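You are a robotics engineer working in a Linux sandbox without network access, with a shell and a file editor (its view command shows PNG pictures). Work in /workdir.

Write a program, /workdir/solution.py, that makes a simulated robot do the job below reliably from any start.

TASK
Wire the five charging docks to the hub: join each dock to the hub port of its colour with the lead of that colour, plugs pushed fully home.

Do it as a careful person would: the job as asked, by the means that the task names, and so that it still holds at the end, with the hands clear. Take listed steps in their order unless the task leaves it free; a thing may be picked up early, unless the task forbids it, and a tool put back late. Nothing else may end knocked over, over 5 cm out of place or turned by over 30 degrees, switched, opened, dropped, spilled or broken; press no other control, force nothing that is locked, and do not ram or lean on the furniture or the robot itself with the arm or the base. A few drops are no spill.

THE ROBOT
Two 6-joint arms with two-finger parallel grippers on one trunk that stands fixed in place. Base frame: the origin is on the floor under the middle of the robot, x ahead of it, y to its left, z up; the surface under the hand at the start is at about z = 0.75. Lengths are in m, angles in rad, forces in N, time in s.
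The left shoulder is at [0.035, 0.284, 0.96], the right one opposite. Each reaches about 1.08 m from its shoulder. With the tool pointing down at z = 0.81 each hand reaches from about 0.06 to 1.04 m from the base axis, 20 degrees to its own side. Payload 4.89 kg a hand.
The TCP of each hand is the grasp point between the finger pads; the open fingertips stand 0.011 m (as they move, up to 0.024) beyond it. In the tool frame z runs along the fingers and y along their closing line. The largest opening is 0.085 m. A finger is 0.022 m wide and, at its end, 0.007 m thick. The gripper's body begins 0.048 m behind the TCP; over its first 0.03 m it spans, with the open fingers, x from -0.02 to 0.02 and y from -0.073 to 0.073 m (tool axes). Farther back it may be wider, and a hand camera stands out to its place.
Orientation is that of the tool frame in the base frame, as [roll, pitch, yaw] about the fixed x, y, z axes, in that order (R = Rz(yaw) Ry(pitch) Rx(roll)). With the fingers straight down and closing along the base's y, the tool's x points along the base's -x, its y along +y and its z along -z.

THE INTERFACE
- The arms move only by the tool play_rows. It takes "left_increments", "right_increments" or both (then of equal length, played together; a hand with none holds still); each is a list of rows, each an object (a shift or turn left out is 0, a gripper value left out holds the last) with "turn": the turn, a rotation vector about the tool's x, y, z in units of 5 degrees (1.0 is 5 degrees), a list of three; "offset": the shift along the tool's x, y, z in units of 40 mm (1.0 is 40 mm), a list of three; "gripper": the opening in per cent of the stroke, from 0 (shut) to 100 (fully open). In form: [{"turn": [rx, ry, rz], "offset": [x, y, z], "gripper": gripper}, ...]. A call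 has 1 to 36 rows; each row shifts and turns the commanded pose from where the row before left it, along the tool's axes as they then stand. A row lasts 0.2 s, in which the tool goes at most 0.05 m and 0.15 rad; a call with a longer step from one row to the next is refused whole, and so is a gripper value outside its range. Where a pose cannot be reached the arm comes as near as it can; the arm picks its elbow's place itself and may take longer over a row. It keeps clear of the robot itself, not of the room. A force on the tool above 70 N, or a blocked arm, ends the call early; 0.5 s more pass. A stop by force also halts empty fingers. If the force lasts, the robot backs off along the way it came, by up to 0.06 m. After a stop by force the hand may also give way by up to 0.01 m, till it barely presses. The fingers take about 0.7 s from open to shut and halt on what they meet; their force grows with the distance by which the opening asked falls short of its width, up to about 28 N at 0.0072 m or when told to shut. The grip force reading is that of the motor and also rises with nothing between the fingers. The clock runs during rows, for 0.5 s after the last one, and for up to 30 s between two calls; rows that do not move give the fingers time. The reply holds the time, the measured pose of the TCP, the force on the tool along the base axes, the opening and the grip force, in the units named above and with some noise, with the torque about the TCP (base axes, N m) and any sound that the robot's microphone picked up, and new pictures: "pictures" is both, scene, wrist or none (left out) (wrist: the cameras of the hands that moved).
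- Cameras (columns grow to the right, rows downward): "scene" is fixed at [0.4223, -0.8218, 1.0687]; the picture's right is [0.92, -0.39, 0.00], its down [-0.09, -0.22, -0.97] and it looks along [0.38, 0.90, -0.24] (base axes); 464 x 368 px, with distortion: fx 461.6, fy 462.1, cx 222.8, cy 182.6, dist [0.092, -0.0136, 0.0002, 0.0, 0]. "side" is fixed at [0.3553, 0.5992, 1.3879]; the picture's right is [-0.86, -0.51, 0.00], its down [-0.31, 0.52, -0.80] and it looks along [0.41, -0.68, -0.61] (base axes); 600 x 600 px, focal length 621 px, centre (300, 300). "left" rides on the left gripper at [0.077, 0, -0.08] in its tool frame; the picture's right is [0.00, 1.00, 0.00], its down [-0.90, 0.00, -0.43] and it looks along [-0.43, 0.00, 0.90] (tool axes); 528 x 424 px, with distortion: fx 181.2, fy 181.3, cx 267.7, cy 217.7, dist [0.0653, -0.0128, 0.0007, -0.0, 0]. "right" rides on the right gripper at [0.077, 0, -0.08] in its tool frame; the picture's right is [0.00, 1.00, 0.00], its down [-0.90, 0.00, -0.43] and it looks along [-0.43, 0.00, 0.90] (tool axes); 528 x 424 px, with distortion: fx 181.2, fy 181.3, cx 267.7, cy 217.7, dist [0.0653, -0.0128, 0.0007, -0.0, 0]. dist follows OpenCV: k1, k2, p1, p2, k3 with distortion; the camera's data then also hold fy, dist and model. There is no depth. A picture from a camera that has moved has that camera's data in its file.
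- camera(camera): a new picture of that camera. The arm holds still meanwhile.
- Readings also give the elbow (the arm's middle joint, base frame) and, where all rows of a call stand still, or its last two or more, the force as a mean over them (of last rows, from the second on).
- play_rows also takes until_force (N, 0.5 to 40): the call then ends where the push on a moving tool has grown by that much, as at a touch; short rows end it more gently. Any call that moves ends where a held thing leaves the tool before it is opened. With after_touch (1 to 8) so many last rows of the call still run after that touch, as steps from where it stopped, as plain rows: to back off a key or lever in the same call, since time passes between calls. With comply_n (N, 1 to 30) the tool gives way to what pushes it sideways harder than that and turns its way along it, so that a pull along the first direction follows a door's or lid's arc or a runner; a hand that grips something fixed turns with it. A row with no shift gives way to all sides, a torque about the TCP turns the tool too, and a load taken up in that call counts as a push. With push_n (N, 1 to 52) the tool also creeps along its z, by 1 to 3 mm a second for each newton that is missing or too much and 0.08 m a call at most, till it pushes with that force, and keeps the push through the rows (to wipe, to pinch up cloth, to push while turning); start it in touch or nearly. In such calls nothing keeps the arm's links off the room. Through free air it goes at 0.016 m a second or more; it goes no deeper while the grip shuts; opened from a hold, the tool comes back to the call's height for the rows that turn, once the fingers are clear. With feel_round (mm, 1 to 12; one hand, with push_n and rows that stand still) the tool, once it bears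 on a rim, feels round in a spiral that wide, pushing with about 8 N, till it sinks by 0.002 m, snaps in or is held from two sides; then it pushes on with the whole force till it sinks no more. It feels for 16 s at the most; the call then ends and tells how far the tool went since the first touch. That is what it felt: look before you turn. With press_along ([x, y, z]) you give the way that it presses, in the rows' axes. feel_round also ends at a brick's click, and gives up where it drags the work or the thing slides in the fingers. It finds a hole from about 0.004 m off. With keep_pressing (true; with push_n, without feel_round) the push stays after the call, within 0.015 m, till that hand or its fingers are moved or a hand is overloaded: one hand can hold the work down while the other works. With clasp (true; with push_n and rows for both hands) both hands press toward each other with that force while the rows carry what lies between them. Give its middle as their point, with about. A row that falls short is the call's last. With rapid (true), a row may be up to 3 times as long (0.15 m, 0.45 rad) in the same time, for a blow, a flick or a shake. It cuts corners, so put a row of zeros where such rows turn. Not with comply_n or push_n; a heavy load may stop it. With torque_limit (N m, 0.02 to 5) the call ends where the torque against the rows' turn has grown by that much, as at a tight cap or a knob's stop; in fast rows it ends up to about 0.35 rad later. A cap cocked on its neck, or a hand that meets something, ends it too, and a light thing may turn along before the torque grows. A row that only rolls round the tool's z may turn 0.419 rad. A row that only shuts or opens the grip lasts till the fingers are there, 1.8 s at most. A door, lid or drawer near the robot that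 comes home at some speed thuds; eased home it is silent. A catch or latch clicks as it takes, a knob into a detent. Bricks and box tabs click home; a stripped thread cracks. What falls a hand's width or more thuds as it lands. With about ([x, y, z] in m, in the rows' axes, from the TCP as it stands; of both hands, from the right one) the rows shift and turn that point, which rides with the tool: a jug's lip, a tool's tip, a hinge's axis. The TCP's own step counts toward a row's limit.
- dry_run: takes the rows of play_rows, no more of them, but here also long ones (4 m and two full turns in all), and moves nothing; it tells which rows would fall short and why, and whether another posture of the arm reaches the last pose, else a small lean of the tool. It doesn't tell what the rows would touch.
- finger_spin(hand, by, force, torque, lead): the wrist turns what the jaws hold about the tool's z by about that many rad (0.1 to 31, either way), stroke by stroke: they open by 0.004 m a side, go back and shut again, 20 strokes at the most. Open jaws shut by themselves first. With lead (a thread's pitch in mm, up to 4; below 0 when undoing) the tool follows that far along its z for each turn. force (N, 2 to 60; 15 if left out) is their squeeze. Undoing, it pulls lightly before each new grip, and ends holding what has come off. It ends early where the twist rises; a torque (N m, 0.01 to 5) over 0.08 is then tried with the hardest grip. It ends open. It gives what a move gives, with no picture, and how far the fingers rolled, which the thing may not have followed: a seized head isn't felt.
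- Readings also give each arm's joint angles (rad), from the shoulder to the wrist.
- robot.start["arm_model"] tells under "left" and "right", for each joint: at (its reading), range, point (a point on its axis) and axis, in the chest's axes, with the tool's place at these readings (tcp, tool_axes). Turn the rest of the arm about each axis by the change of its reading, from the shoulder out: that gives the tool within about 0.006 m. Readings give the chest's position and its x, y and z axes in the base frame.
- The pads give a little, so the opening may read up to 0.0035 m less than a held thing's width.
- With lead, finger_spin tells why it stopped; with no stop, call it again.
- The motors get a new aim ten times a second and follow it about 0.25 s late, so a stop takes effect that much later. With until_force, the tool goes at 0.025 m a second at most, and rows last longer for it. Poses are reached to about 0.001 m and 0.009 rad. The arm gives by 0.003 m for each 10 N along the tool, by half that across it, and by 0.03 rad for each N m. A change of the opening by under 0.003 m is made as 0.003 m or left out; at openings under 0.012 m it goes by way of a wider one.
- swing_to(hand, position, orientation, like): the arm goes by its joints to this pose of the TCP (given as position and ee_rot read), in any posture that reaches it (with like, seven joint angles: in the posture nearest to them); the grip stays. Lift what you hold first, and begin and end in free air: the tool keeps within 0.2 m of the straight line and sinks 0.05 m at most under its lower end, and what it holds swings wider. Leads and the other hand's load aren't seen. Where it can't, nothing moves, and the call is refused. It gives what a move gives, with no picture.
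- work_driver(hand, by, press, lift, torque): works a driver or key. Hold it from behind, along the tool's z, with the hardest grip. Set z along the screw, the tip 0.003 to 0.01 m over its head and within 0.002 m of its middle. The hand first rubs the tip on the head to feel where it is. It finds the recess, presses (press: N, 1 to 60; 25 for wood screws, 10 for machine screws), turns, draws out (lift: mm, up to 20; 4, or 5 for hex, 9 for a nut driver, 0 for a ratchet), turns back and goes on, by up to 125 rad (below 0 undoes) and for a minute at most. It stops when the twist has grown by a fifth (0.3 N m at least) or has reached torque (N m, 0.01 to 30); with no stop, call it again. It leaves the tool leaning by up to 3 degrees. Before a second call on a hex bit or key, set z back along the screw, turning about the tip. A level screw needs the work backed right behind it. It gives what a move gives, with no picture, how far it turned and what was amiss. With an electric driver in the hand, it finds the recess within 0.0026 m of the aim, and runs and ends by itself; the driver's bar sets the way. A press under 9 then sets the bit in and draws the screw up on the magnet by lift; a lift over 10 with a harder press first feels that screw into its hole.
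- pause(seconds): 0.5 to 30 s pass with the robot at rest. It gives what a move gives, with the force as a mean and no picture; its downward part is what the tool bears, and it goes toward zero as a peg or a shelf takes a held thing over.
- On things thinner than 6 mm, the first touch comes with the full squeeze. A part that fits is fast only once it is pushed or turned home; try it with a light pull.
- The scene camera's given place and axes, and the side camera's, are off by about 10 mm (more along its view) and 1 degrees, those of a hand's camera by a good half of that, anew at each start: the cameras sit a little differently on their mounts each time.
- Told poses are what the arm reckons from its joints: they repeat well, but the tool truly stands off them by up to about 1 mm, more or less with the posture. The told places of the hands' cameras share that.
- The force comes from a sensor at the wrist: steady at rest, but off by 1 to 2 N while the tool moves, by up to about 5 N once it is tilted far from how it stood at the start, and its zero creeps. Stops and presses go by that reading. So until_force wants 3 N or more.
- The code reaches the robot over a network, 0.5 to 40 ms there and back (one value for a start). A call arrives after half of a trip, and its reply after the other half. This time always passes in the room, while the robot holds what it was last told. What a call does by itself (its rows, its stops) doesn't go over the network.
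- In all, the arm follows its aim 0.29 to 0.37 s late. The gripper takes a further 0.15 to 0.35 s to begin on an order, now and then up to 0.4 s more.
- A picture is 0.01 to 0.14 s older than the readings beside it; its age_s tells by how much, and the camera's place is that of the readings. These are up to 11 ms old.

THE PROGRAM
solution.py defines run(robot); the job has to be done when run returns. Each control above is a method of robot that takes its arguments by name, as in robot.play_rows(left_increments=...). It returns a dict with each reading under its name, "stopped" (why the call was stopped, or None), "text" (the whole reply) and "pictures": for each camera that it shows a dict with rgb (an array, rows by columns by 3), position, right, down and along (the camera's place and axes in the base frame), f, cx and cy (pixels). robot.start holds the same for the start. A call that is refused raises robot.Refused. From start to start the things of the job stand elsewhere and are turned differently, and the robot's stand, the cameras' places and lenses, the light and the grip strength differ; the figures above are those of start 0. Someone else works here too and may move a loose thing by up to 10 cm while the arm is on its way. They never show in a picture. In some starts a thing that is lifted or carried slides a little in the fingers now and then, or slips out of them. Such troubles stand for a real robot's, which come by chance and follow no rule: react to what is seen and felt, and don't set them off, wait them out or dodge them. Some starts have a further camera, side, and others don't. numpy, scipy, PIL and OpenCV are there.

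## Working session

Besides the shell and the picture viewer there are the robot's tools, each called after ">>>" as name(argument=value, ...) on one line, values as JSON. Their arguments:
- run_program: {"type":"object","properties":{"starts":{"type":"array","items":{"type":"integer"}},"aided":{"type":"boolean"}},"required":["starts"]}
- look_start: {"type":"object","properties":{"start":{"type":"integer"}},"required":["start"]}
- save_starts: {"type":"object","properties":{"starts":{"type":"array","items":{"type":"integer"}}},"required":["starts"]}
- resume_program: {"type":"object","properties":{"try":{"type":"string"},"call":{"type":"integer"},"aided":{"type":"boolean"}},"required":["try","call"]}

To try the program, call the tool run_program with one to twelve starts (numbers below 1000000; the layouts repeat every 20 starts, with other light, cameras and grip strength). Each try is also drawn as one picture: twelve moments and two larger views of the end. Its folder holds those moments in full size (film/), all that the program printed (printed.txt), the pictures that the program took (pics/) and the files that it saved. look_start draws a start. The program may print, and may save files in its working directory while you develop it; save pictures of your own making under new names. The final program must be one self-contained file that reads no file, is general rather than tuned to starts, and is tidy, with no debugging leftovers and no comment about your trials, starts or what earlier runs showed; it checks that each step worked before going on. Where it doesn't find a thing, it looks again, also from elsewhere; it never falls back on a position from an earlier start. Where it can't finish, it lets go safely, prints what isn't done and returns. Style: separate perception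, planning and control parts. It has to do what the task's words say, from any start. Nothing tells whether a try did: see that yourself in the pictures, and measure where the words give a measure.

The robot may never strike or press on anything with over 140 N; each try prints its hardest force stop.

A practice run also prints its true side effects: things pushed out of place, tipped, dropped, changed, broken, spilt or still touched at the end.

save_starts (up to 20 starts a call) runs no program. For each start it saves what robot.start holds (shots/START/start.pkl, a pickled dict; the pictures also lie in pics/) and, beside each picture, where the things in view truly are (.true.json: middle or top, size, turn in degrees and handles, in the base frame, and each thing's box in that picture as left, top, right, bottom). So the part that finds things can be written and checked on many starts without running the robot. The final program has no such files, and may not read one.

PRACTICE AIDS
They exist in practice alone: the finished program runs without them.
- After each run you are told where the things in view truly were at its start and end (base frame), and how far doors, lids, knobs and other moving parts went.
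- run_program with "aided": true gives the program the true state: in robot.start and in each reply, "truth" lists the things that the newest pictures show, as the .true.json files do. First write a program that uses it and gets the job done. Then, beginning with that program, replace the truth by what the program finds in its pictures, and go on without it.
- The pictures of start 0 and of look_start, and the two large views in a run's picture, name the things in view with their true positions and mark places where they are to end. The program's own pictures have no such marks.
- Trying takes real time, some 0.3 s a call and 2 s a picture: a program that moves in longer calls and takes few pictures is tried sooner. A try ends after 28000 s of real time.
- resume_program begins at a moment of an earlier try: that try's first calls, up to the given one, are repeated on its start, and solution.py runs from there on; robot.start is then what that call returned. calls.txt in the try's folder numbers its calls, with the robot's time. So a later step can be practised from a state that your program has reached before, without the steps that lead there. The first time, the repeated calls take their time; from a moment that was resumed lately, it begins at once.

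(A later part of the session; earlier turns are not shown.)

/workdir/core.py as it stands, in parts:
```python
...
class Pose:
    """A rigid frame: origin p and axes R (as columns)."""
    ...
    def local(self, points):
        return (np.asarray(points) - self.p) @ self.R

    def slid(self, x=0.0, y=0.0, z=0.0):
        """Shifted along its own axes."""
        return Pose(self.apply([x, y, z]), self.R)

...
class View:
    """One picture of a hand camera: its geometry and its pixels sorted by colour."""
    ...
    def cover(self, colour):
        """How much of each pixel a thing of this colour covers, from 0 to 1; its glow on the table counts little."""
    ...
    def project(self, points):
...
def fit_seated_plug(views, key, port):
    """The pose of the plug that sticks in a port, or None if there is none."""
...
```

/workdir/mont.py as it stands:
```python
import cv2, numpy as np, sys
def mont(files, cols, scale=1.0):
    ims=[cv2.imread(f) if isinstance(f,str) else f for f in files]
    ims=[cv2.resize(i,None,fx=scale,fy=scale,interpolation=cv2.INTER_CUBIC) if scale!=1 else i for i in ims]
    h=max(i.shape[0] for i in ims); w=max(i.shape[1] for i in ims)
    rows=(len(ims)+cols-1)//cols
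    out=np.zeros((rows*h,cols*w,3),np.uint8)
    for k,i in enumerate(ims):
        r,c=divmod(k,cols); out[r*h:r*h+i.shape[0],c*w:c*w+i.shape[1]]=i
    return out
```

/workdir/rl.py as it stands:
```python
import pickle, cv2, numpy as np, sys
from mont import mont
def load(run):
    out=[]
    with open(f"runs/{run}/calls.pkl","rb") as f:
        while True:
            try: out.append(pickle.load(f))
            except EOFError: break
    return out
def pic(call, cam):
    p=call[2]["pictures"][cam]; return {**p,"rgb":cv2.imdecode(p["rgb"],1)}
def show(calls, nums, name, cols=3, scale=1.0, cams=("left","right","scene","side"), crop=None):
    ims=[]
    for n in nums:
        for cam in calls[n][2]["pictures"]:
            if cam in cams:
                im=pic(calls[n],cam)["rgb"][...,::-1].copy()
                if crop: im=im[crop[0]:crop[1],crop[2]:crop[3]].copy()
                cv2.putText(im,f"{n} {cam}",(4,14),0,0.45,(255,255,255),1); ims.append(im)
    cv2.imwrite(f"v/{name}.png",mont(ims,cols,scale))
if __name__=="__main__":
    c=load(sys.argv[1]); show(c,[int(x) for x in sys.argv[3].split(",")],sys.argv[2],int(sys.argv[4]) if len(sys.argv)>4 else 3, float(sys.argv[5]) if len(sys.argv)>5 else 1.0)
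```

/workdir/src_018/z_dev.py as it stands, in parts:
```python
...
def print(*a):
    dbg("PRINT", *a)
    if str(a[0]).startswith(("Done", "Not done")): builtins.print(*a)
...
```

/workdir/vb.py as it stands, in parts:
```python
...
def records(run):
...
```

```bash
cd /workdir && cat > seatcmp.py <<'EOF'
"""refits every close look at a seated plug with several builds"""
import sys, re, importlib, numpy as np, cv2
from rl import load, pic
from vb import records
from mont import mont
M = [importlib.import_module(n) for n in sys.argv[1].split(",")]; A = []; ims = []
for run in sys.argv[2:]:
    c = load(run); r = records(run)[0]
    for l in open(f"runs/{run}/log.txt"):
        g = re.match(r"\[(\d+) \d+\]\s+seat \('(\w+)', '(\w+)'\) (\S+) \S+ f\S+ (.*)", l)
        if not g: continue
        n, key = int(g[1]), (g[2], g[3]); h = list(c[n][2]["pictures"])[0]; out = []
        for m in M:
            port = m.Pose(r["ports"][h][key], r["row"][1]); V = [m.View(pic(c[i], h), r["mount"][h], True) for i in (n - 1, n)]
            p = m.fit_seated_plug(V, key, port); out.append(np.nan if p is None else -port.local(p.p)[0] * 1e3)
        A.append(out)
        if not np.max(out) < 0.7:
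            print(run, n, key, h, np.round(out, 1), g[5])
            x, y = np.rint(V[1].project(port.slid(x=-0.014).p)).astype(int)
            crop = lambda im: cv2.resize(np.pad(im, ((60, 60), (60, 60), (0, 0)))[y:y + 120, x + 10:x + 110], None, fx=2, fy=2, interpolation=0)
            ims += [crop(pic(c[n], h)["rgb"][..., ::-1]), crop(np.dstack([(V[1].cover(key[0]) * 255).astype(np.uint8)] * 3))]
A = np.array(A); print(len(A), "mean", np.nanmean(A, 0).round(2), "sd", np.nanstd(A, 0).round(2), "max", np.nanmax(A, 0).round(2), "unseen", np.isnan(A).sum(0))
if ims: cv2.imwrite("v/a.png", mont(ims[:12], 6, 1.0))
EOF
export OMP_NUM_THREADS=1 OPENBLAS_NUM_THREADS=1; timeout 550 python3 seatcmp.py core_018,core $(ls runs | grep ^024_)
```

```text
024_start122 282 ('yellow', 'wide') right [0.8 0.8] T(900 -5 787 | y0 t92 h9)
024_start122 463 ('yellow', 'wide') right [1.2 1.2] T(900 -5 787 | y0 t92 h9)
024_start131 440 ('yellow', 'small') left [0.9 0.9] T(900 85 788 | y0 t91 h9)
024_start159 281 ('orange', 'small') right [0.9 0.9] T(900 -355 787 | y0 t92 h10)
024_start159 391 ('orange', 'small') right [0.8 0.8] T(900 -355 788 | y-1 t91 h9)
140 mean [-0.49 -0.49] sd [0.61 0.61] max [1.15 1.15] unseen [0 0]
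```

View /workdir/v/a.png

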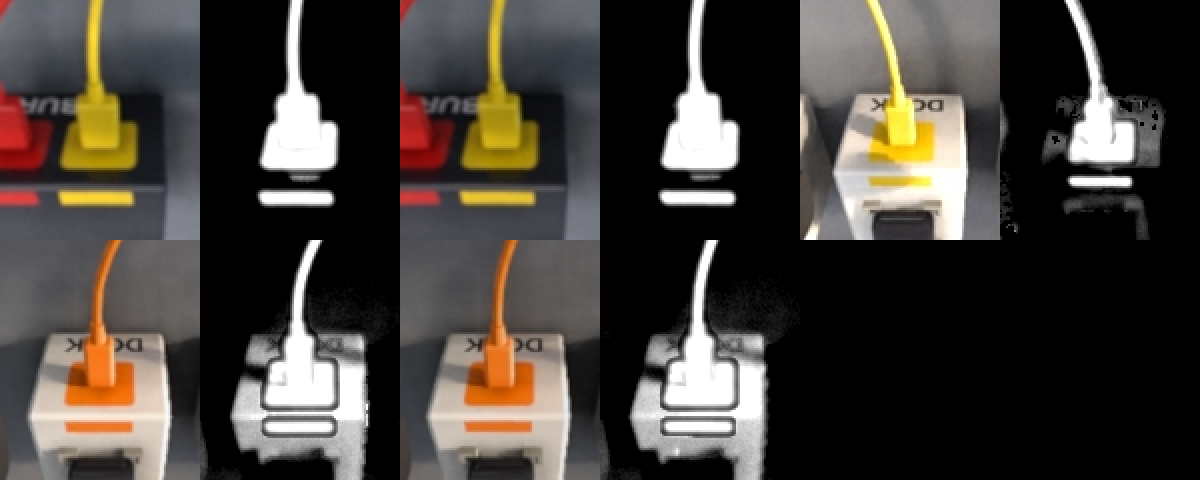

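>>> run_program(starts=[200,201,202,203,204,205,206,207,208,209])

```text
start 200: the program ran to its end; ended at 871 s after 448 calls; force stops 0; side effects: none; picture: runs/025_start200/film.png
truly, at the start (base frame, m): blue charging lead middle [0.61, 0.292, 0.752]; wide blue plug middle [0.721, 0.231, 0.754], turned -103.0 degrees; small blue plug middle [0.736, 0.299, 0.754], turned -103.0 degrees; red charging lead middle [0.663, 0.085, 0.752]; wide red plug middle [0.786, 0.053, 0.754], turned -89.0 degrees; small red plug middle [0.783, 0.122, 0.754], turned -89.0 degrees; orange charging lead middle [0.71, -0.045, 0.753]; wide orange plug middle [0.833, -0.006, 0.754], turned -86.0 degrees; small orange plug middle [0.829, -0.074, 0.754], turned -90.0 degrees; yellow charging lead middle [0.729, -0.128, 0.753]; wide yellow plug middle [0.84, -0.194, 0.754], turned -105.0 degrees; small yellow plug middle [0.852, -0.126, 0.754], turned -100.0 degrees; green charging lead middle [0.667, -0.372, 0.752]; wide green plug middle [0.741, -0.268, 0.754], turned -51.0 degrees; small green plug middle [0.784, -0.324, 0.754], turned -51.0 degrees; docked smartwatch middle [0.948, -0.355, 0.814], turned -90.0 degrees
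truly, at the end (base frame, m): blue charging lead middle [0.772, 0.004, 0.769]; wide blue plug middle [0.887, -0.085, 0.788], turned -90.0 degrees; small blue plug middle [0.886, 0.095, 0.788], turned -90.0 degrees; red charging lead middle [0.8, 0.115, 0.769]; wide red plug middle [0.887, -0.045, 0.788], turned -90.0 degrees; small red plug middle [0.886, 0.275, 0.788], turned -89.0 degrees; orange charging lead middle [0.778, -0.241, 0.771]; wide orange plug middle [0.887, -0.125, 0.788], turned -90.0 degrees; small orange plug middle [0.886, -0.355, 0.788], turned -90.0 degrees; yellow charging lead middle [0.774, 0.083, 0.768]; wide yellow plug middle [0.887, -0.005, 0.788], turned -91.0 degrees; small yellow plug middle [0.886, 0.185, 0.788], turned -90.0 degrees; green charging lead middle [0.768, -0.222, 0.767]; wide green plug middle [0.887, -0.165, 0.788], turned -90.0 degrees; small green plug middle [0.886, -0.265, 0.788], turned -90.0 degrees; docked smartwatch middle [0.948, -0.355, 0.814], turned -90.0 degrees
Done: all ten plugs are home.

start 201: the program ran to its end; ended at 897 s after 464 calls; force stops 0; side effects: none; picture: runs/025_start201/film.png
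truly, at the start (base frame, m): blue charging lead middle [0.72, 0.289, 0.752]; wide blue plug middle [0.843, 0.256, 0.754], turned -89.0 degrees; small blue plug middle [0.84, 0.326, 0.754], turned -89.0 degrees; red charging lead middle [0.597, -0.007, 0.751]; wide red plug middle [0.715, -0.053, 0.754], turned -96.0 degrees; small red plug middle [0.721, 0.017, 0.754], turned -96.0 degrees; orange charging lead middle [0.715, -0.081, 0.754]; wide orange plug middle [0.828, -0.028, 0.754], turned -81.0 degrees; small orange plug middle [0.838, -0.097, 0.754], turned -81.0 degrees; yellow charging lead middle [0.638, -0.183, 0.752]; wide yellow plug middle [0.765, -0.174, 0.754], turned -70.0 degrees; small yellow plug middle [0.739, -0.108, 0.754], turned -70.0 degrees; green charging lead middle [0.592, -0.381, 0.751]; wide green plug middle [0.672, -0.282, 0.754], turned -55.0 degrees; small green plug middle [0.711, -0.34, 0.754], turned -55.0 degrees; docked smartwatch middle [0.948, 0.275, 0.814], turned -90.0 degrees
truly, at the end (base frame, m): blue charging lead middle [0.772, 0.008, 0.77]; wide blue plug middle [0.887, -0.085, 0.789], turned -90.0 degrees; small blue plug middle [0.886, 0.095, 0.788], turned -90.0 degrees; red charging lead middle [0.8, 0.115, 0.769]; wide red plug middle [0.887, -0.045, 0.788], turned -90.0 degrees; small red plug middle [0.886, 0.275, 0.788], turned -89.0 degrees; orange charging lead middle [0.778, -0.238, 0.768]; wide orange plug middle [0.887, -0.125, 0.788], turned -90.0 degrees; small orange plug middle [0.886, -0.355, 0.788], turned -90.0 degrees; yellow charging lead middle [0.773, 0.092, 0.768]; wide yellow plug middle [0.887, -0.005, 0.788], turned -90.0 degrees; small yellow plug middle [0.886, 0.185, 0.788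], turned -90.0 degrees; green charging lead middle [0.767, -0.208, 0.77]; wide green plug middle [0.887, -0.165, 0.788], turned -90.0 degrees; small green plug middle [0.886, -0.265, 0.788], turned -90.0 degrees; docked smartwatch middle [0.948, -0.355, 0.814], turned -90.0 degrees
Done: all ten plugs are home.

start 202: the program ran to its end; ended at 943 s after 482 calls; force stops 0; side effects: none; picture: runs/025_start202/film.png
truly, at the start (base frame, m): blue charging lead middle [0.589, 0.188, 0.75]; wide blue plug middle [0.691, 0.115, 0.755], turned -110.0 degrees; small blue plug middle [0.715, 0.18, 0.754], turned -109.0 degrees; red charging lead middle [0.712, 0.127, 0.752]; wide red plug middle [0.832, 0.084, 0.754], turned -94.0 degrees; small red plug middle [0.836, 0.154, 0.754], turned -94.0 degrees; orange charging lead middle [0.674, -0.016, 0.752]; wide orange plug middle [0.799, -0.04, 0.754], turned -117.0 degrees; small orange plug middle [0.766, -0.102, 0.754], turned -117.0 degrees; yellow charging lead middle [0.719, -0.186, 0.752]; wide yellow plug middle [0.819, -0.264, 0.754], turned -112.0 degrees; small yellow plug middle [0.844, -0.198, 0.754], turned -112.0 degrees; green charging lead middle [0.726, -0.43, 0.752]; wide green plug middle [0.807, -0.332, 0.754], turned -56.0 degrees; small green plug middle [0.845, -0.391, 0.754], turned -56.0 degrees; docked smartwatch middle [0.948, -0.355, 0.814], turned -90.0 degrees
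truly, at the end (base frame, m): blue charging lead middle [0.773, 0.005, 0.766]; wide blue plug middle [0.887, -0.085, 0.788], turned -91.0 degrees; small blue plug middle [0.886, 0.095, 0.788], turned -90.0 degrees; red charging lead middle [0.799, 0.115, 0.77]; wide red plug middle [0.887, -0.045, 0.788], turned -90.0 degrees; small red plug middle [0.886, 0.275, 0.788], turned -89.0 degrees; orange charging lead middle [0.778, -0.239, 0.771]; wide orange plug middle [0.887, -0.125, 0.788], turned -90.0 degrees; small orange plug middle [0.886, -0.355, 0.788], turned -91.0 degrees; yellow charging lead middle [0.774, 0.089, 0.768]; wide yellow plug middle [0.887, -0.005, 0.788], turned -90.0 degrees; small yellow plug middle [0.886, 0.185, 0.788], turned -90.0 degrees; green charging lead middle [0.768, -0.21, 0.767]; wide green plug middle [0.887, -0.165, 0.788], turned -90.0 degrees; small green plug middle [0.886, -0.265, 0.788], turned -90.0 degrees; docked smartwatch middle [0.948, -0.355, 0.814], turned -90.0 degrees
Done: all ten plugs are home.

start 203: the program ran to its end; ended at 883 s after 444 calls; force stops 0; side effects: none; picture: runs/025_start203/film.png
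truly, at the start (base frame, m): blue charging lead middle [0.702, 0.208, 0.752]; wide blue plug middle [0.795, 0.122, 0.754], turned -117.0 degrees; small blue plug middle [0.826, 0.185, 0.754], turned -117.0 degrees; red charging lead middle [0.597, -0.036, 0.751]; wide red plug middle [0.722, -0.058, 0.754], turned -84.0 degrees; small red plug middle [0.714, 0.012, 0.754], turned -84.0 degrees; orange charging lead middle [0.719, -0.142, 0.752]; wide orange plug middle [0.829, -0.077, 0.754], turned -75.0 degrees; small orange plug middle [0.845, -0.145, 0.754], turned -75.0 degrees; yellow charging lead middle [0.643, -0.276, 0.752]; wide yellow plug middle [0.77, -0.278, 0.754], turned -75.0 degrees; small yellow plug middle [0.75, -0.211, 0.754], turned -75.0 degrees; green charging lead middle [0.672, -0.469, 0.752]; wide green plug middle [0.786, -0.413, 0.754], turned -80.0 degrees; small green plug middle [0.797, -0.483, 0.754], turned -80.0 degrees; docked smartwatch middle [0.948, -0.455, 0.814], turned -90.0 degrees
truly, at the end (base frame, m): blue charging lead middle [0.772, -0.093, 0.769]; wide blue plug middle [0.887, -0.185, 0.788], turned -91.0 degrees; small blue plug middle [0.886, -0.005, 0.788], turned -90.0 degrees; red charging lead middle [0.8, 0.014, 0.768]; wide red plug middle [0.887, -0.145, 0.788], turned -91.0 degrees; small red plug middle [0.886, 0.175, 0.788], turned -90.0 degrees; orange charging lead middle [0.778, -0.34, 0.771]; wide orange plug middle [0.887, -0.225, 0.788], turned -90.0 degrees; small orange plug middle [0.886, -0.455, 0.788], turned -90.0 degrees; yellow charging lead middle [0.774, -0.014, 0.768]; wide yellow plug middle [0.887, -0.105, 0.788], turned -90.0 degrees; small yellow plug middle [0.886, 0.085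, 0.788], turned -90.0 degrees; green charging lead middle [0.768, -0.319, 0.767]; wide green plug middle [0.887, -0.265, 0.788], turned -90.0 degrees; small green plug middle [0.886, -0.365, 0.788], turned -90.0 degrees; docked smartwatch middle [0.948, -0.455, 0.814], turned -90.0 degrees
Done: all ten plugs are home.

start 204: the program ran to its end; ended at 784 s after 417 calls; force stops 0; side effects: none; picture: runs/025_start204/film.png
truly, at the start (base frame, m): blue charging lead middle [0.669, 0.207, 0.752]; wide blue plug middle [0.785, 0.155, 0.754], turned -98.0 degrees; small blue plug middle [0.794, 0.224, 0.754], turned -98.0 degrees; red charging lead middle [0.707, 0.022, 0.752]; wide red plug middle [0.834, 0.015, 0.754], turned -77.0 degrees; small red plug middle [0.817, 0.083, 0.754], turned -77.0 degrees; orange charging lead middle [0.674, -0.144, 0.752]; wide orange plug middle [0.758, -0.05, 0.754], turned -58.0 degrees; small orange plug middle [0.795, -0.109, 0.754], turned -58.0 degrees; yellow charging lead middle [0.633, -0.181, 0.753]; wide yellow plug middle [0.761, -0.164, 0.754], turned -65.0 degrees; small yellow plug middle [0.728, -0.102, 0.754], turned -62.0 degrees; green charging lead middle [0.669, -0.413, 0.752]; wide green plug middle [0.793, -0.386, 0.754], turned -94.0 degrees; small green plug middle [0.787, -0.456, 0.754], turned -94.0 degrees; docked smartwatch middle [0.948, -0.315, 0.814], turned -90.0 degrees
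truly, at the end (base frame, m): blue charging lead middle [0.772, -0.046, 0.769]; wide blue plug middle [0.887, -0.135, 0.788], turned -90.0 degrees; small blue plug middle [0.886, 0.045, 0.788], turned -90.0 degrees; red charging lead middle [0.8, 0.064, 0.769]; wide red plug middle [0.887, -0.095, 0.788], turned -90.0 degrees; small red plug middle [0.886, 0.225, 0.788], turned -90.0 degrees; orange charging lead middle [0.778, -0.29, 0.771]; wide orange plug middle [0.887, -0.175, 0.788], turned -90.0 degrees; small orange plug middle [0.886, -0.405, 0.788], turned -91.0 degrees; yellow charging lead middle [0.773, 0.037, 0.769]; wide yellow plug middle [0.887, -0.055, 0.789], turned -91.0 degrees; small yellow plug middle [0.886, 0.135, 0.788], turned -90.0 degrees; green charging lead middle [0.768, -0.263, 0.767]; wide green plug middle [0.887, -0.215, 0.788], turned -90.0 degrees; small green plug middle [0.886, -0.315, 0.788], turned -90.0 degrees; docked smartwatch middle [0.948, -0.405, 0.814], turned -90.0 degrees
Done: all ten plugs are home.

start 205: the program ran to its end; ended at 921 s after 468 calls; force stops 0; side effects: none; picture: runs/025_start205/film.png
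truly, at the start (base frame, m): blue charging lead middle [0.707, 0.27, 0.752]; wide blue plug middle [0.834, 0.261, 0.754], turned -78.0 degrees; small blue plug middle [0.818, 0.329, 0.754], turned -78.0 degrees; red charging lead middle [0.661, 0.042, 0.752]; wide red plug middle [0.788, 0.057, 0.754], turned -67.0 degrees; small red plug middle [0.76, 0.121, 0.754], turned -67.0 degrees; orange charging lead middle [0.729, -0.089, 0.752]; wide orange plug middle [0.852, -0.057, 0.754], turned -91.0 degrees; small orange plug middle [0.849, -0.127, 0.754], turned -91.0 degrees; yellow charging lead middle [0.644, -0.064, 0.753]; wide yellow plug middle [0.761, -0.114, 0.754], turned -97.0 degrees; small yellow plug middle [0.768, -0.044, 0.754], turned -97.0 degrees; green charging lead middle [0.665, -0.342, 0.752]; wide green plug middle [0.792, -0.331, 0.754], turned -101.0 degrees; small green plug middle [0.777, -0.4, 0.754], turned -101.0 degrees; docked smartwatch middle [0.948, -0.355, 0.814], turned -90.0 degrees
truly, at the end (base frame, m): blue charging lead middle [0.772, 0.004, 0.768]; wide blue plug middle [0.887, -0.085, 0.788], turned -90.0 degrees; small blue plug middle [0.886, 0.095, 0.788], turned -90.0 degrees; red charging lead middle [0.798, 0.114, 0.775]; wide red plug middle [0.887, -0.045, 0.788], turned -90.0 degrees; small red plug middle [0.886, 0.274, 0.788], turned -88.0 degrees; orange charging lead middle [0.778, -0.241, 0.771]; wide orange plug middle [0.887, -0.125, 0.788], turned -90.0 degrees; small orange plug middle [0.886, -0.355, 0.788], turned -90.0 degrees; yellow charging lead middle [0.774, 0.089, 0.767]; wide yellow plug middle [0.887, -0.005, 0.788], turned -91.0 degrees; small yellow plug middle [0.886, 0.185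, 0.788], turned -89.0 degrees; green charging lead middle [0.768, -0.222, 0.767]; wide green plug middle [0.887, -0.165, 0.788], turned -90.0 degrees; small green plug middle [0.886, -0.265, 0.788], turned -90.0 degrees; docked smartwatch middle [0.948, -0.355, 0.814], turned -90.0 degrees
Done: all ten plugs are home.

start 206: the program ran to its end; ended at 845 s after 429 calls; force stops 0; side effects: none; picture: runs/025_start206/film.png
truly, at the start (base frame, m): blue charging lead middle [0.564, 0.236, 0.746]; wide blue plug middle [0.687, 0.209, 0.754], turned -86.0 degrees; small blue plug middle [0.681, 0.279, 0.754], turned -86.0 degrees; red charging lead middle [0.734, 0.143, 0.752]; wide red plug middle [0.857, 0.114, 0.754], turned -87.0 degrees; small red plug middle [0.853, 0.184, 0.754], turned -87.0 degrees; orange charging lead middle [0.714, 0.009, 0.752]; wide orange plug middle [0.838, 0.037, 0.754], turned -93.0 degrees; small orange plug middle [0.833, -0.033, 0.754], turned -93.0 degrees; yellow charging lead middle [0.69, -0.233, 0.752]; wide yellow plug middle [0.817, -0.229, 0.754], turned -72.0 degrees; small yellow plug middle [0.794, -0.163, 0.754], turned -72.0 degrees; green charging lead middle [0.649, -0.418, 0.752]; wide green plug middle [0.721, -0.314, 0.754], turned -51.0 degrees; small green plug middle [0.765, -0.369, 0.754], turned -51.0 degrees; docked smartwatch middle [0.948, 0.275, 0.814], turned -90.0 degrees
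truly, at the end (base frame, m): blue charging lead middle [0.772, 0.003, 0.769]; wide blue plug middle [0.887, -0.085, 0.788], turned -90.0 degrees; small blue plug middle [0.886, 0.095, 0.788], turned -90.0 degrees; red charging lead middle [0.8, 0.115, 0.769]; wide red plug middle [0.887, -0.045, 0.788], turned -90.0 degrees; small red plug middle [0.886, 0.275, 0.788], turned -89.0 degrees; orange charging lead middle [0.778, -0.24, 0.771]; wide orange plug middle [0.887, -0.125, 0.788], turned -90.0 degrees; small orange plug middle [0.886, -0.355, 0.788], turned -91.0 degrees; yellow charging lead middle [0.774, 0.089, 0.768]; wide yellow plug middle [0.887, -0.005, 0.788], turned -90.0 degrees; small yellow plug middle [0.886, 0.185, 0.788], turned -90.0 degrees; green charging lead middle [0.768, -0.215, 0.767]; wide green plug middle [0.887, -0.165, 0.788], turned -90.0 degrees; small green plug middle [0.886, -0.265, 0.788], turned -90.0 degrees; docked smartwatch middle [0.948, -0.355, 0.814], turned -90.0 degrees
Done: all ten plugs are home.

start 207: the program ran to its end; ended at 886 s after 452 calls; force stops 0; side effects: none; picture: runs/025_start207/film.png
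truly, at the start (base frame, m): blue charging lead middle [0.647, 0.241, 0.752]; wide blue plug middle [0.757, 0.176, 0.754], turned -104.0 degrees; small blue plug middle [0.773, 0.244, 0.754], turned -104.0 degrees; red charging lead middle [0.667, 0.106, 0.752]; wide red plug middle [0.764, 0.024, 0.754], turned -114.0 degrees; small red plug middle [0.792, 0.088, 0.754], turned -114.0 degrees; orange charging lead middle [0.663, -0.152, 0.753]; wide orange plug middle [0.771, -0.065, 0.754], turned -64.0 degrees; small orange plug middle [0.775, -0.144, 0.754], turned -55.0 degrees; yellow charging lead middle [0.729, -0.231, 0.752]; wide yellow plug middle [0.853, -0.265, 0.754], turned -97.0 degrees; small yellow plug middle [0.847, -0.199, 0.754], turned -84.0 degrees; green charging lead middle [0.699, -0.328, 0.752]; wide green plug middle [0.824, -0.309, 0.754], turned -97.0 degrees; small green plug middle [0.814, -0.378, 0.754], turned -97.0 degrees
truly, at the end (base frame, m): blue charging lead middle [0.772, -0.045, 0.769]; wide blue plug middle [0.887, -0.135, 0.788], turned -90.0 degrees; small blue plug middle [0.886, 0.045, 0.788], turned -90.0 degrees; red charging lead middle [0.8, 0.064, 0.769]; wide red plug middle [0.887, -0.095, 0.788], turned -91.0 degrees; small red plug middle [0.886, 0.225, 0.788], turned -90.0 degrees; orange charging lead middle [0.778, -0.288, 0.771]; wide orange plug middle [0.887, -0.175, 0.788], turned -90.0 degrees; small orange plug middle [0.886, -0.405, 0.788], turned -91.0 degrees; yellow charging lead middle [0.774, 0.034, 0.768]; wide yellow plug middle [0.887, -0.055, 0.788], turned -91.0 degrees; small yellow plug middle [0.886, 0.135, 0.788], turned -89.0 degrees; green charging lead middle [0.768,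 -0.269, 0.767]; wide green plug middle [0.887, -0.215, 0.788], turned -90.0 degrees; small green plug middle [0.886, -0.315, 0.788], turned -90.0 degrees; docked smartwatch middle [0.948, -0.405, 0.814], turned -90.0 degrees
Done: all ten plugs are home.

start 208: the program ran to its end; ended at 937 s after 488 calls; force stops 0; side effects: none; picture: runs/025_start208/film.png
truly, at the start (base frame, m): blue charging lead middle [0.73, 0.346, 0.752]; wide blue plug middle [0.837, 0.277, 0.754], turned -107.0 degrees; small blue plug middle [0.856, 0.344, 0.754], turned -107.0 degrees; red charging lead middle [0.645, 0.025, 0.752]; wide red plug middle [0.757, -0.035, 0.754], turned -102.0 degrees; small red plug middle [0.77, 0.034, 0.754], turned -102.0 degrees; orange charging lead middle [0.712, -0.16, 0.753]; wide orange plug middle [0.833, -0.119, 0.754], turned -88.0 degrees; small orange plug middle [0.834, -0.189, 0.754], turned -88.0 degrees; yellow charging lead middle [0.68, -0.204, 0.752]; wide yellow plug middle [0.806, -0.224, 0.754], turned -83.0 degrees; small yellow plug middle [0.796, -0.155, 0.754], turned -83.0 degrees; green charging lead middle [0.675, -0.399, 0.752]; wide green plug middle [0.792, -0.35, 0.754], turned -83.0 degrees; small green plug middle [0.799, -0.42, 0.754], turned -83.0 degrees; docked smartwatch middle [0.948, 0.185, 0.814], turned -90.0 degrees
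truly, at the end (base frame, m): blue charging lead middle [0.772, 0.01, 0.77]; wide blue plug middle [0.887, -0.085, 0.789], turned -90.0 degrees; small blue plug middle [0.886, 0.095, 0.788], turned -90.0 degrees; red charging lead middle [0.8, 0.114, 0.768]; wide red plug middle [0.887, -0.045, 0.788], turned -91.0 degrees; small red plug middle [0.886, 0.275, 0.788], turned -89.0 degrees; orange charging lead middle [0.779, -0.24, 0.768]; wide orange plug middle [0.887, -0.125, 0.788], turned -90.0 degrees; small orange plug middle [0.886, -0.355, 0.788], turned -91.0 degrees; yellow charging lead middle [0.773, 0.09, 0.768]; wide yellow plug middle [0.887, -0.005, 0.788], turned -90.0 degrees; small yellow plug middle [0.886, 0.184, 0.788], turned -89.0 degrees; green charging lead middle [0.768, -0.208, 0.769]; wide green plug middle [0.887, -0.165, 0.788], turned -90.0 degrees; small green plug middle [0.886, -0.265, 0.788], turned -90.0 degrees; docked smartwatch middle [0.948, -0.355, 0.814], turned -90.0 degrees
Done: all ten plugs are home.

start 209: the program ran to its end; ended at 908 s after 469 calls; force stops 0; side effects: none; picture: runs/025_start209/film.png
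truly, at the start (base frame, m): blue charging lead middle [0.704, 0.223, 0.752]; wide blue plug middle [0.83, 0.243, 0.754], turned -65.0 degrees; small blue plug middle [0.799, 0.305, 0.754], turned -65.0 degrees; red charging lead middle [0.614, 0.007, 0.752]; wide red plug middle [0.74, 0.024, 0.754], turned -67.0 degrees; small red plug middle [0.712, 0.087, 0.754], turned -67.0 degrees; orange charging lead middle [0.738, -0.076, 0.752]; wide orange plug middle [0.86, -0.043, 0.754], turned -91.0 degrees; small orange plug middle [0.858, -0.113, 0.754], turned -91.0 degrees; yellow charging lead middle [0.722, -0.281, 0.753]; wide yellow plug middle [0.845, -0.252, 0.754], turned -60.0 degrees; small yellow plug middle [0.81, -0.19, 0.754], turned -63.0 degrees; green charging lead middle [0.706, -0.302, 0.753]; wide green plug middle [0.833, -0.317, 0.755], turned -108.0 degrees; small green plug middle [0.803, -0.379, 0.754], turned -113.0 degrees
truly, at the end (base frame, m): blue charging lead middle [0.772, 0.005, 0.769]; wide blue plug middle [0.887, -0.085, 0.788], turned -90.0 degrees; small blue plug middle [0.886, 0.095, 0.788], turned -90.0 degrees; red charging lead middle [0.8, 0.115, 0.768]; wide red plug middle [0.887, -0.045, 0.788], turned -90.0 degrees; small red plug middle [0.886, 0.275, 0.788], turned -90.0 degrees; orange charging lead middle [0.778, -0.239, 0.771]; wide orange plug middle [0.887, -0.125, 0.788], turned -90.0 degrees; small orange plug middle [0.886, -0.355, 0.788], turned -91.0 degrees; yellow charging lead middle [0.774, 0.084, 0.767]; wide yellow plug middle [0.887, -0.005, 0.788], turned -90.0 degrees; small yellow plug middle [0.886, 0.185, 0.788], turned -89.0 degrees; green charging lead middle [0.768, -0.222,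 0.767]; wide green plug middle [0.887, -0.165, 0.788], turned -89.0 degrees; small green plug middle [0.886, -0.265, 0.788], turned -90.0 degrees; docked smartwatch middle [0.948, -0.355, 0.814], turned -90.0 degrees
Done: all ten plugs are home.
```

```bash
cd /workdir && ls && wc -l solution.py && md5sum solution.py && ls -d */ | head -50 && ls runs 2>/dev/null | tail -5
```

```text
__pycache__
base.py
build.sh
cmpb.py
cmpj.py
collect.py
core.py
core_018.py
core_float.py
dbgtr.py
expo.pkl
expo.py
fit1.pkl
fitb.py
fitv.py
fuzz.py
fuzz1.txt
lab.py
lab1.pkl
lab2.pkl
lay.py
lg.sh
mem.py
mkresume.py
mont.py
off.py
per0.py
pics
pv.py
reb.py
rim.pkl
rim.py
rl.py
runs
seatcmp.py
shots
solution.py
solution_017.py
solution_018.py
src
src_009
src_011
src_013
src_017
src_018
start0
surv.py
t1.py
t10.py
t11.py
t12.py
t13.py
t14.py
t15.py
t16.py
t17.py
t18.py
t19.pkl
t19.py
t2.py
t20.pkl
t20.py
t21.py
t22.py
t3.py
t4.py
t5.py
t6.py
t7.py
t8.py
t9.py
tr.py
tr2.py
v
vb.py
vis.py
1662 solution.py
d93fa6052ef0da1be140174e0df9949b  solution.py
__pycache__/
pics/
runs/
shots/
src/
src_009/
src_011/
src_013/
src_017/
src_018/
start0/
v/
025_start205
025_start206
025_start207
025_start208
025_start209
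```

View /workdir/runs/025_start207/film.png

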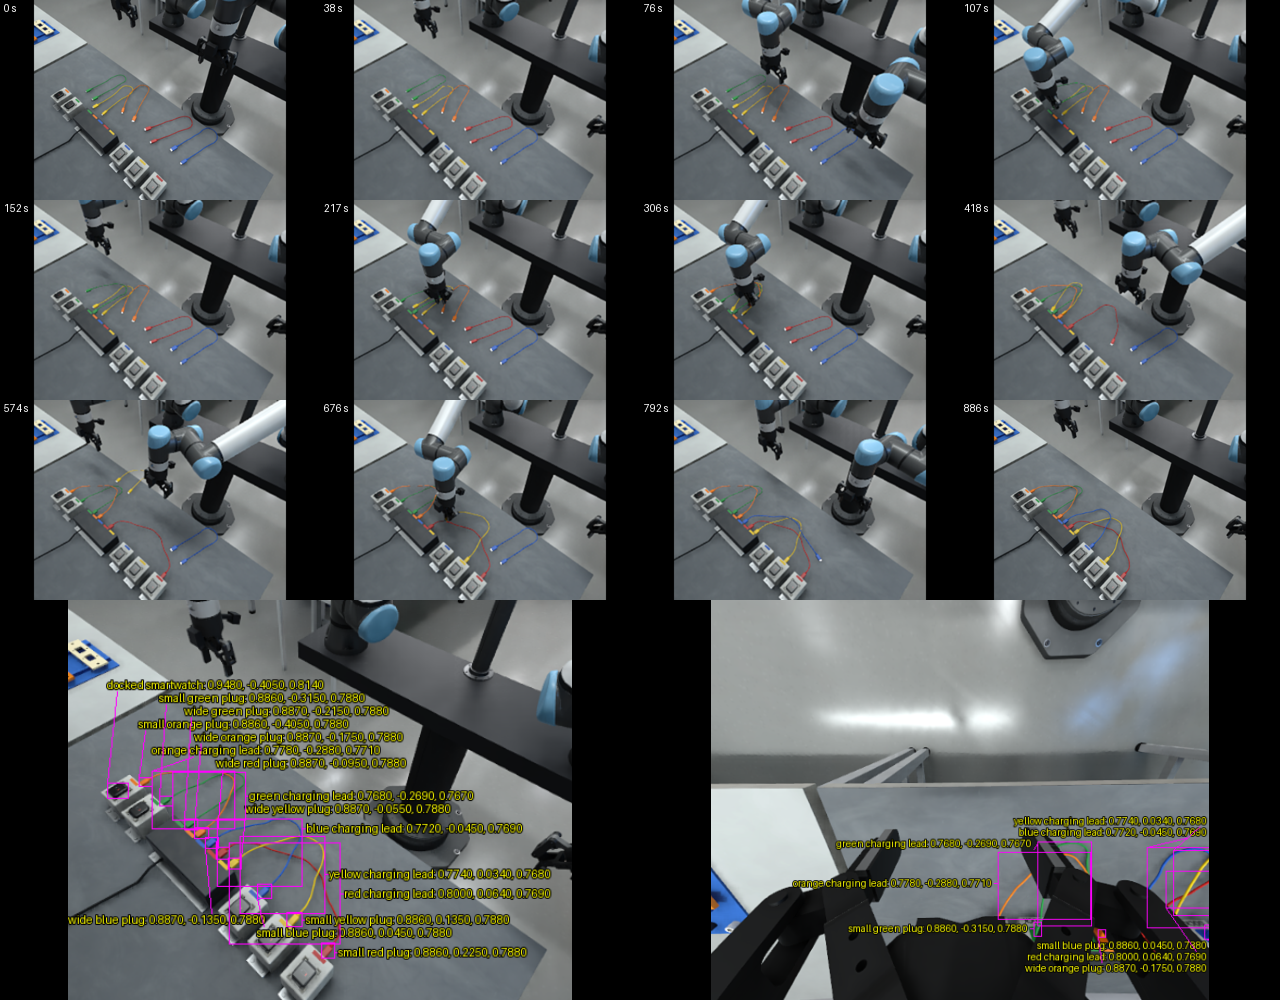

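```bash
cd /workdir && ls runs/025_start207 && cat runs/025_start207/printed.txt | head -40; cmp solution.py core.py && echo same
```

```text
calls.txt
film
film.png
pics
printed.txt
solution.py
Done: all ten plugs are home.
same
```

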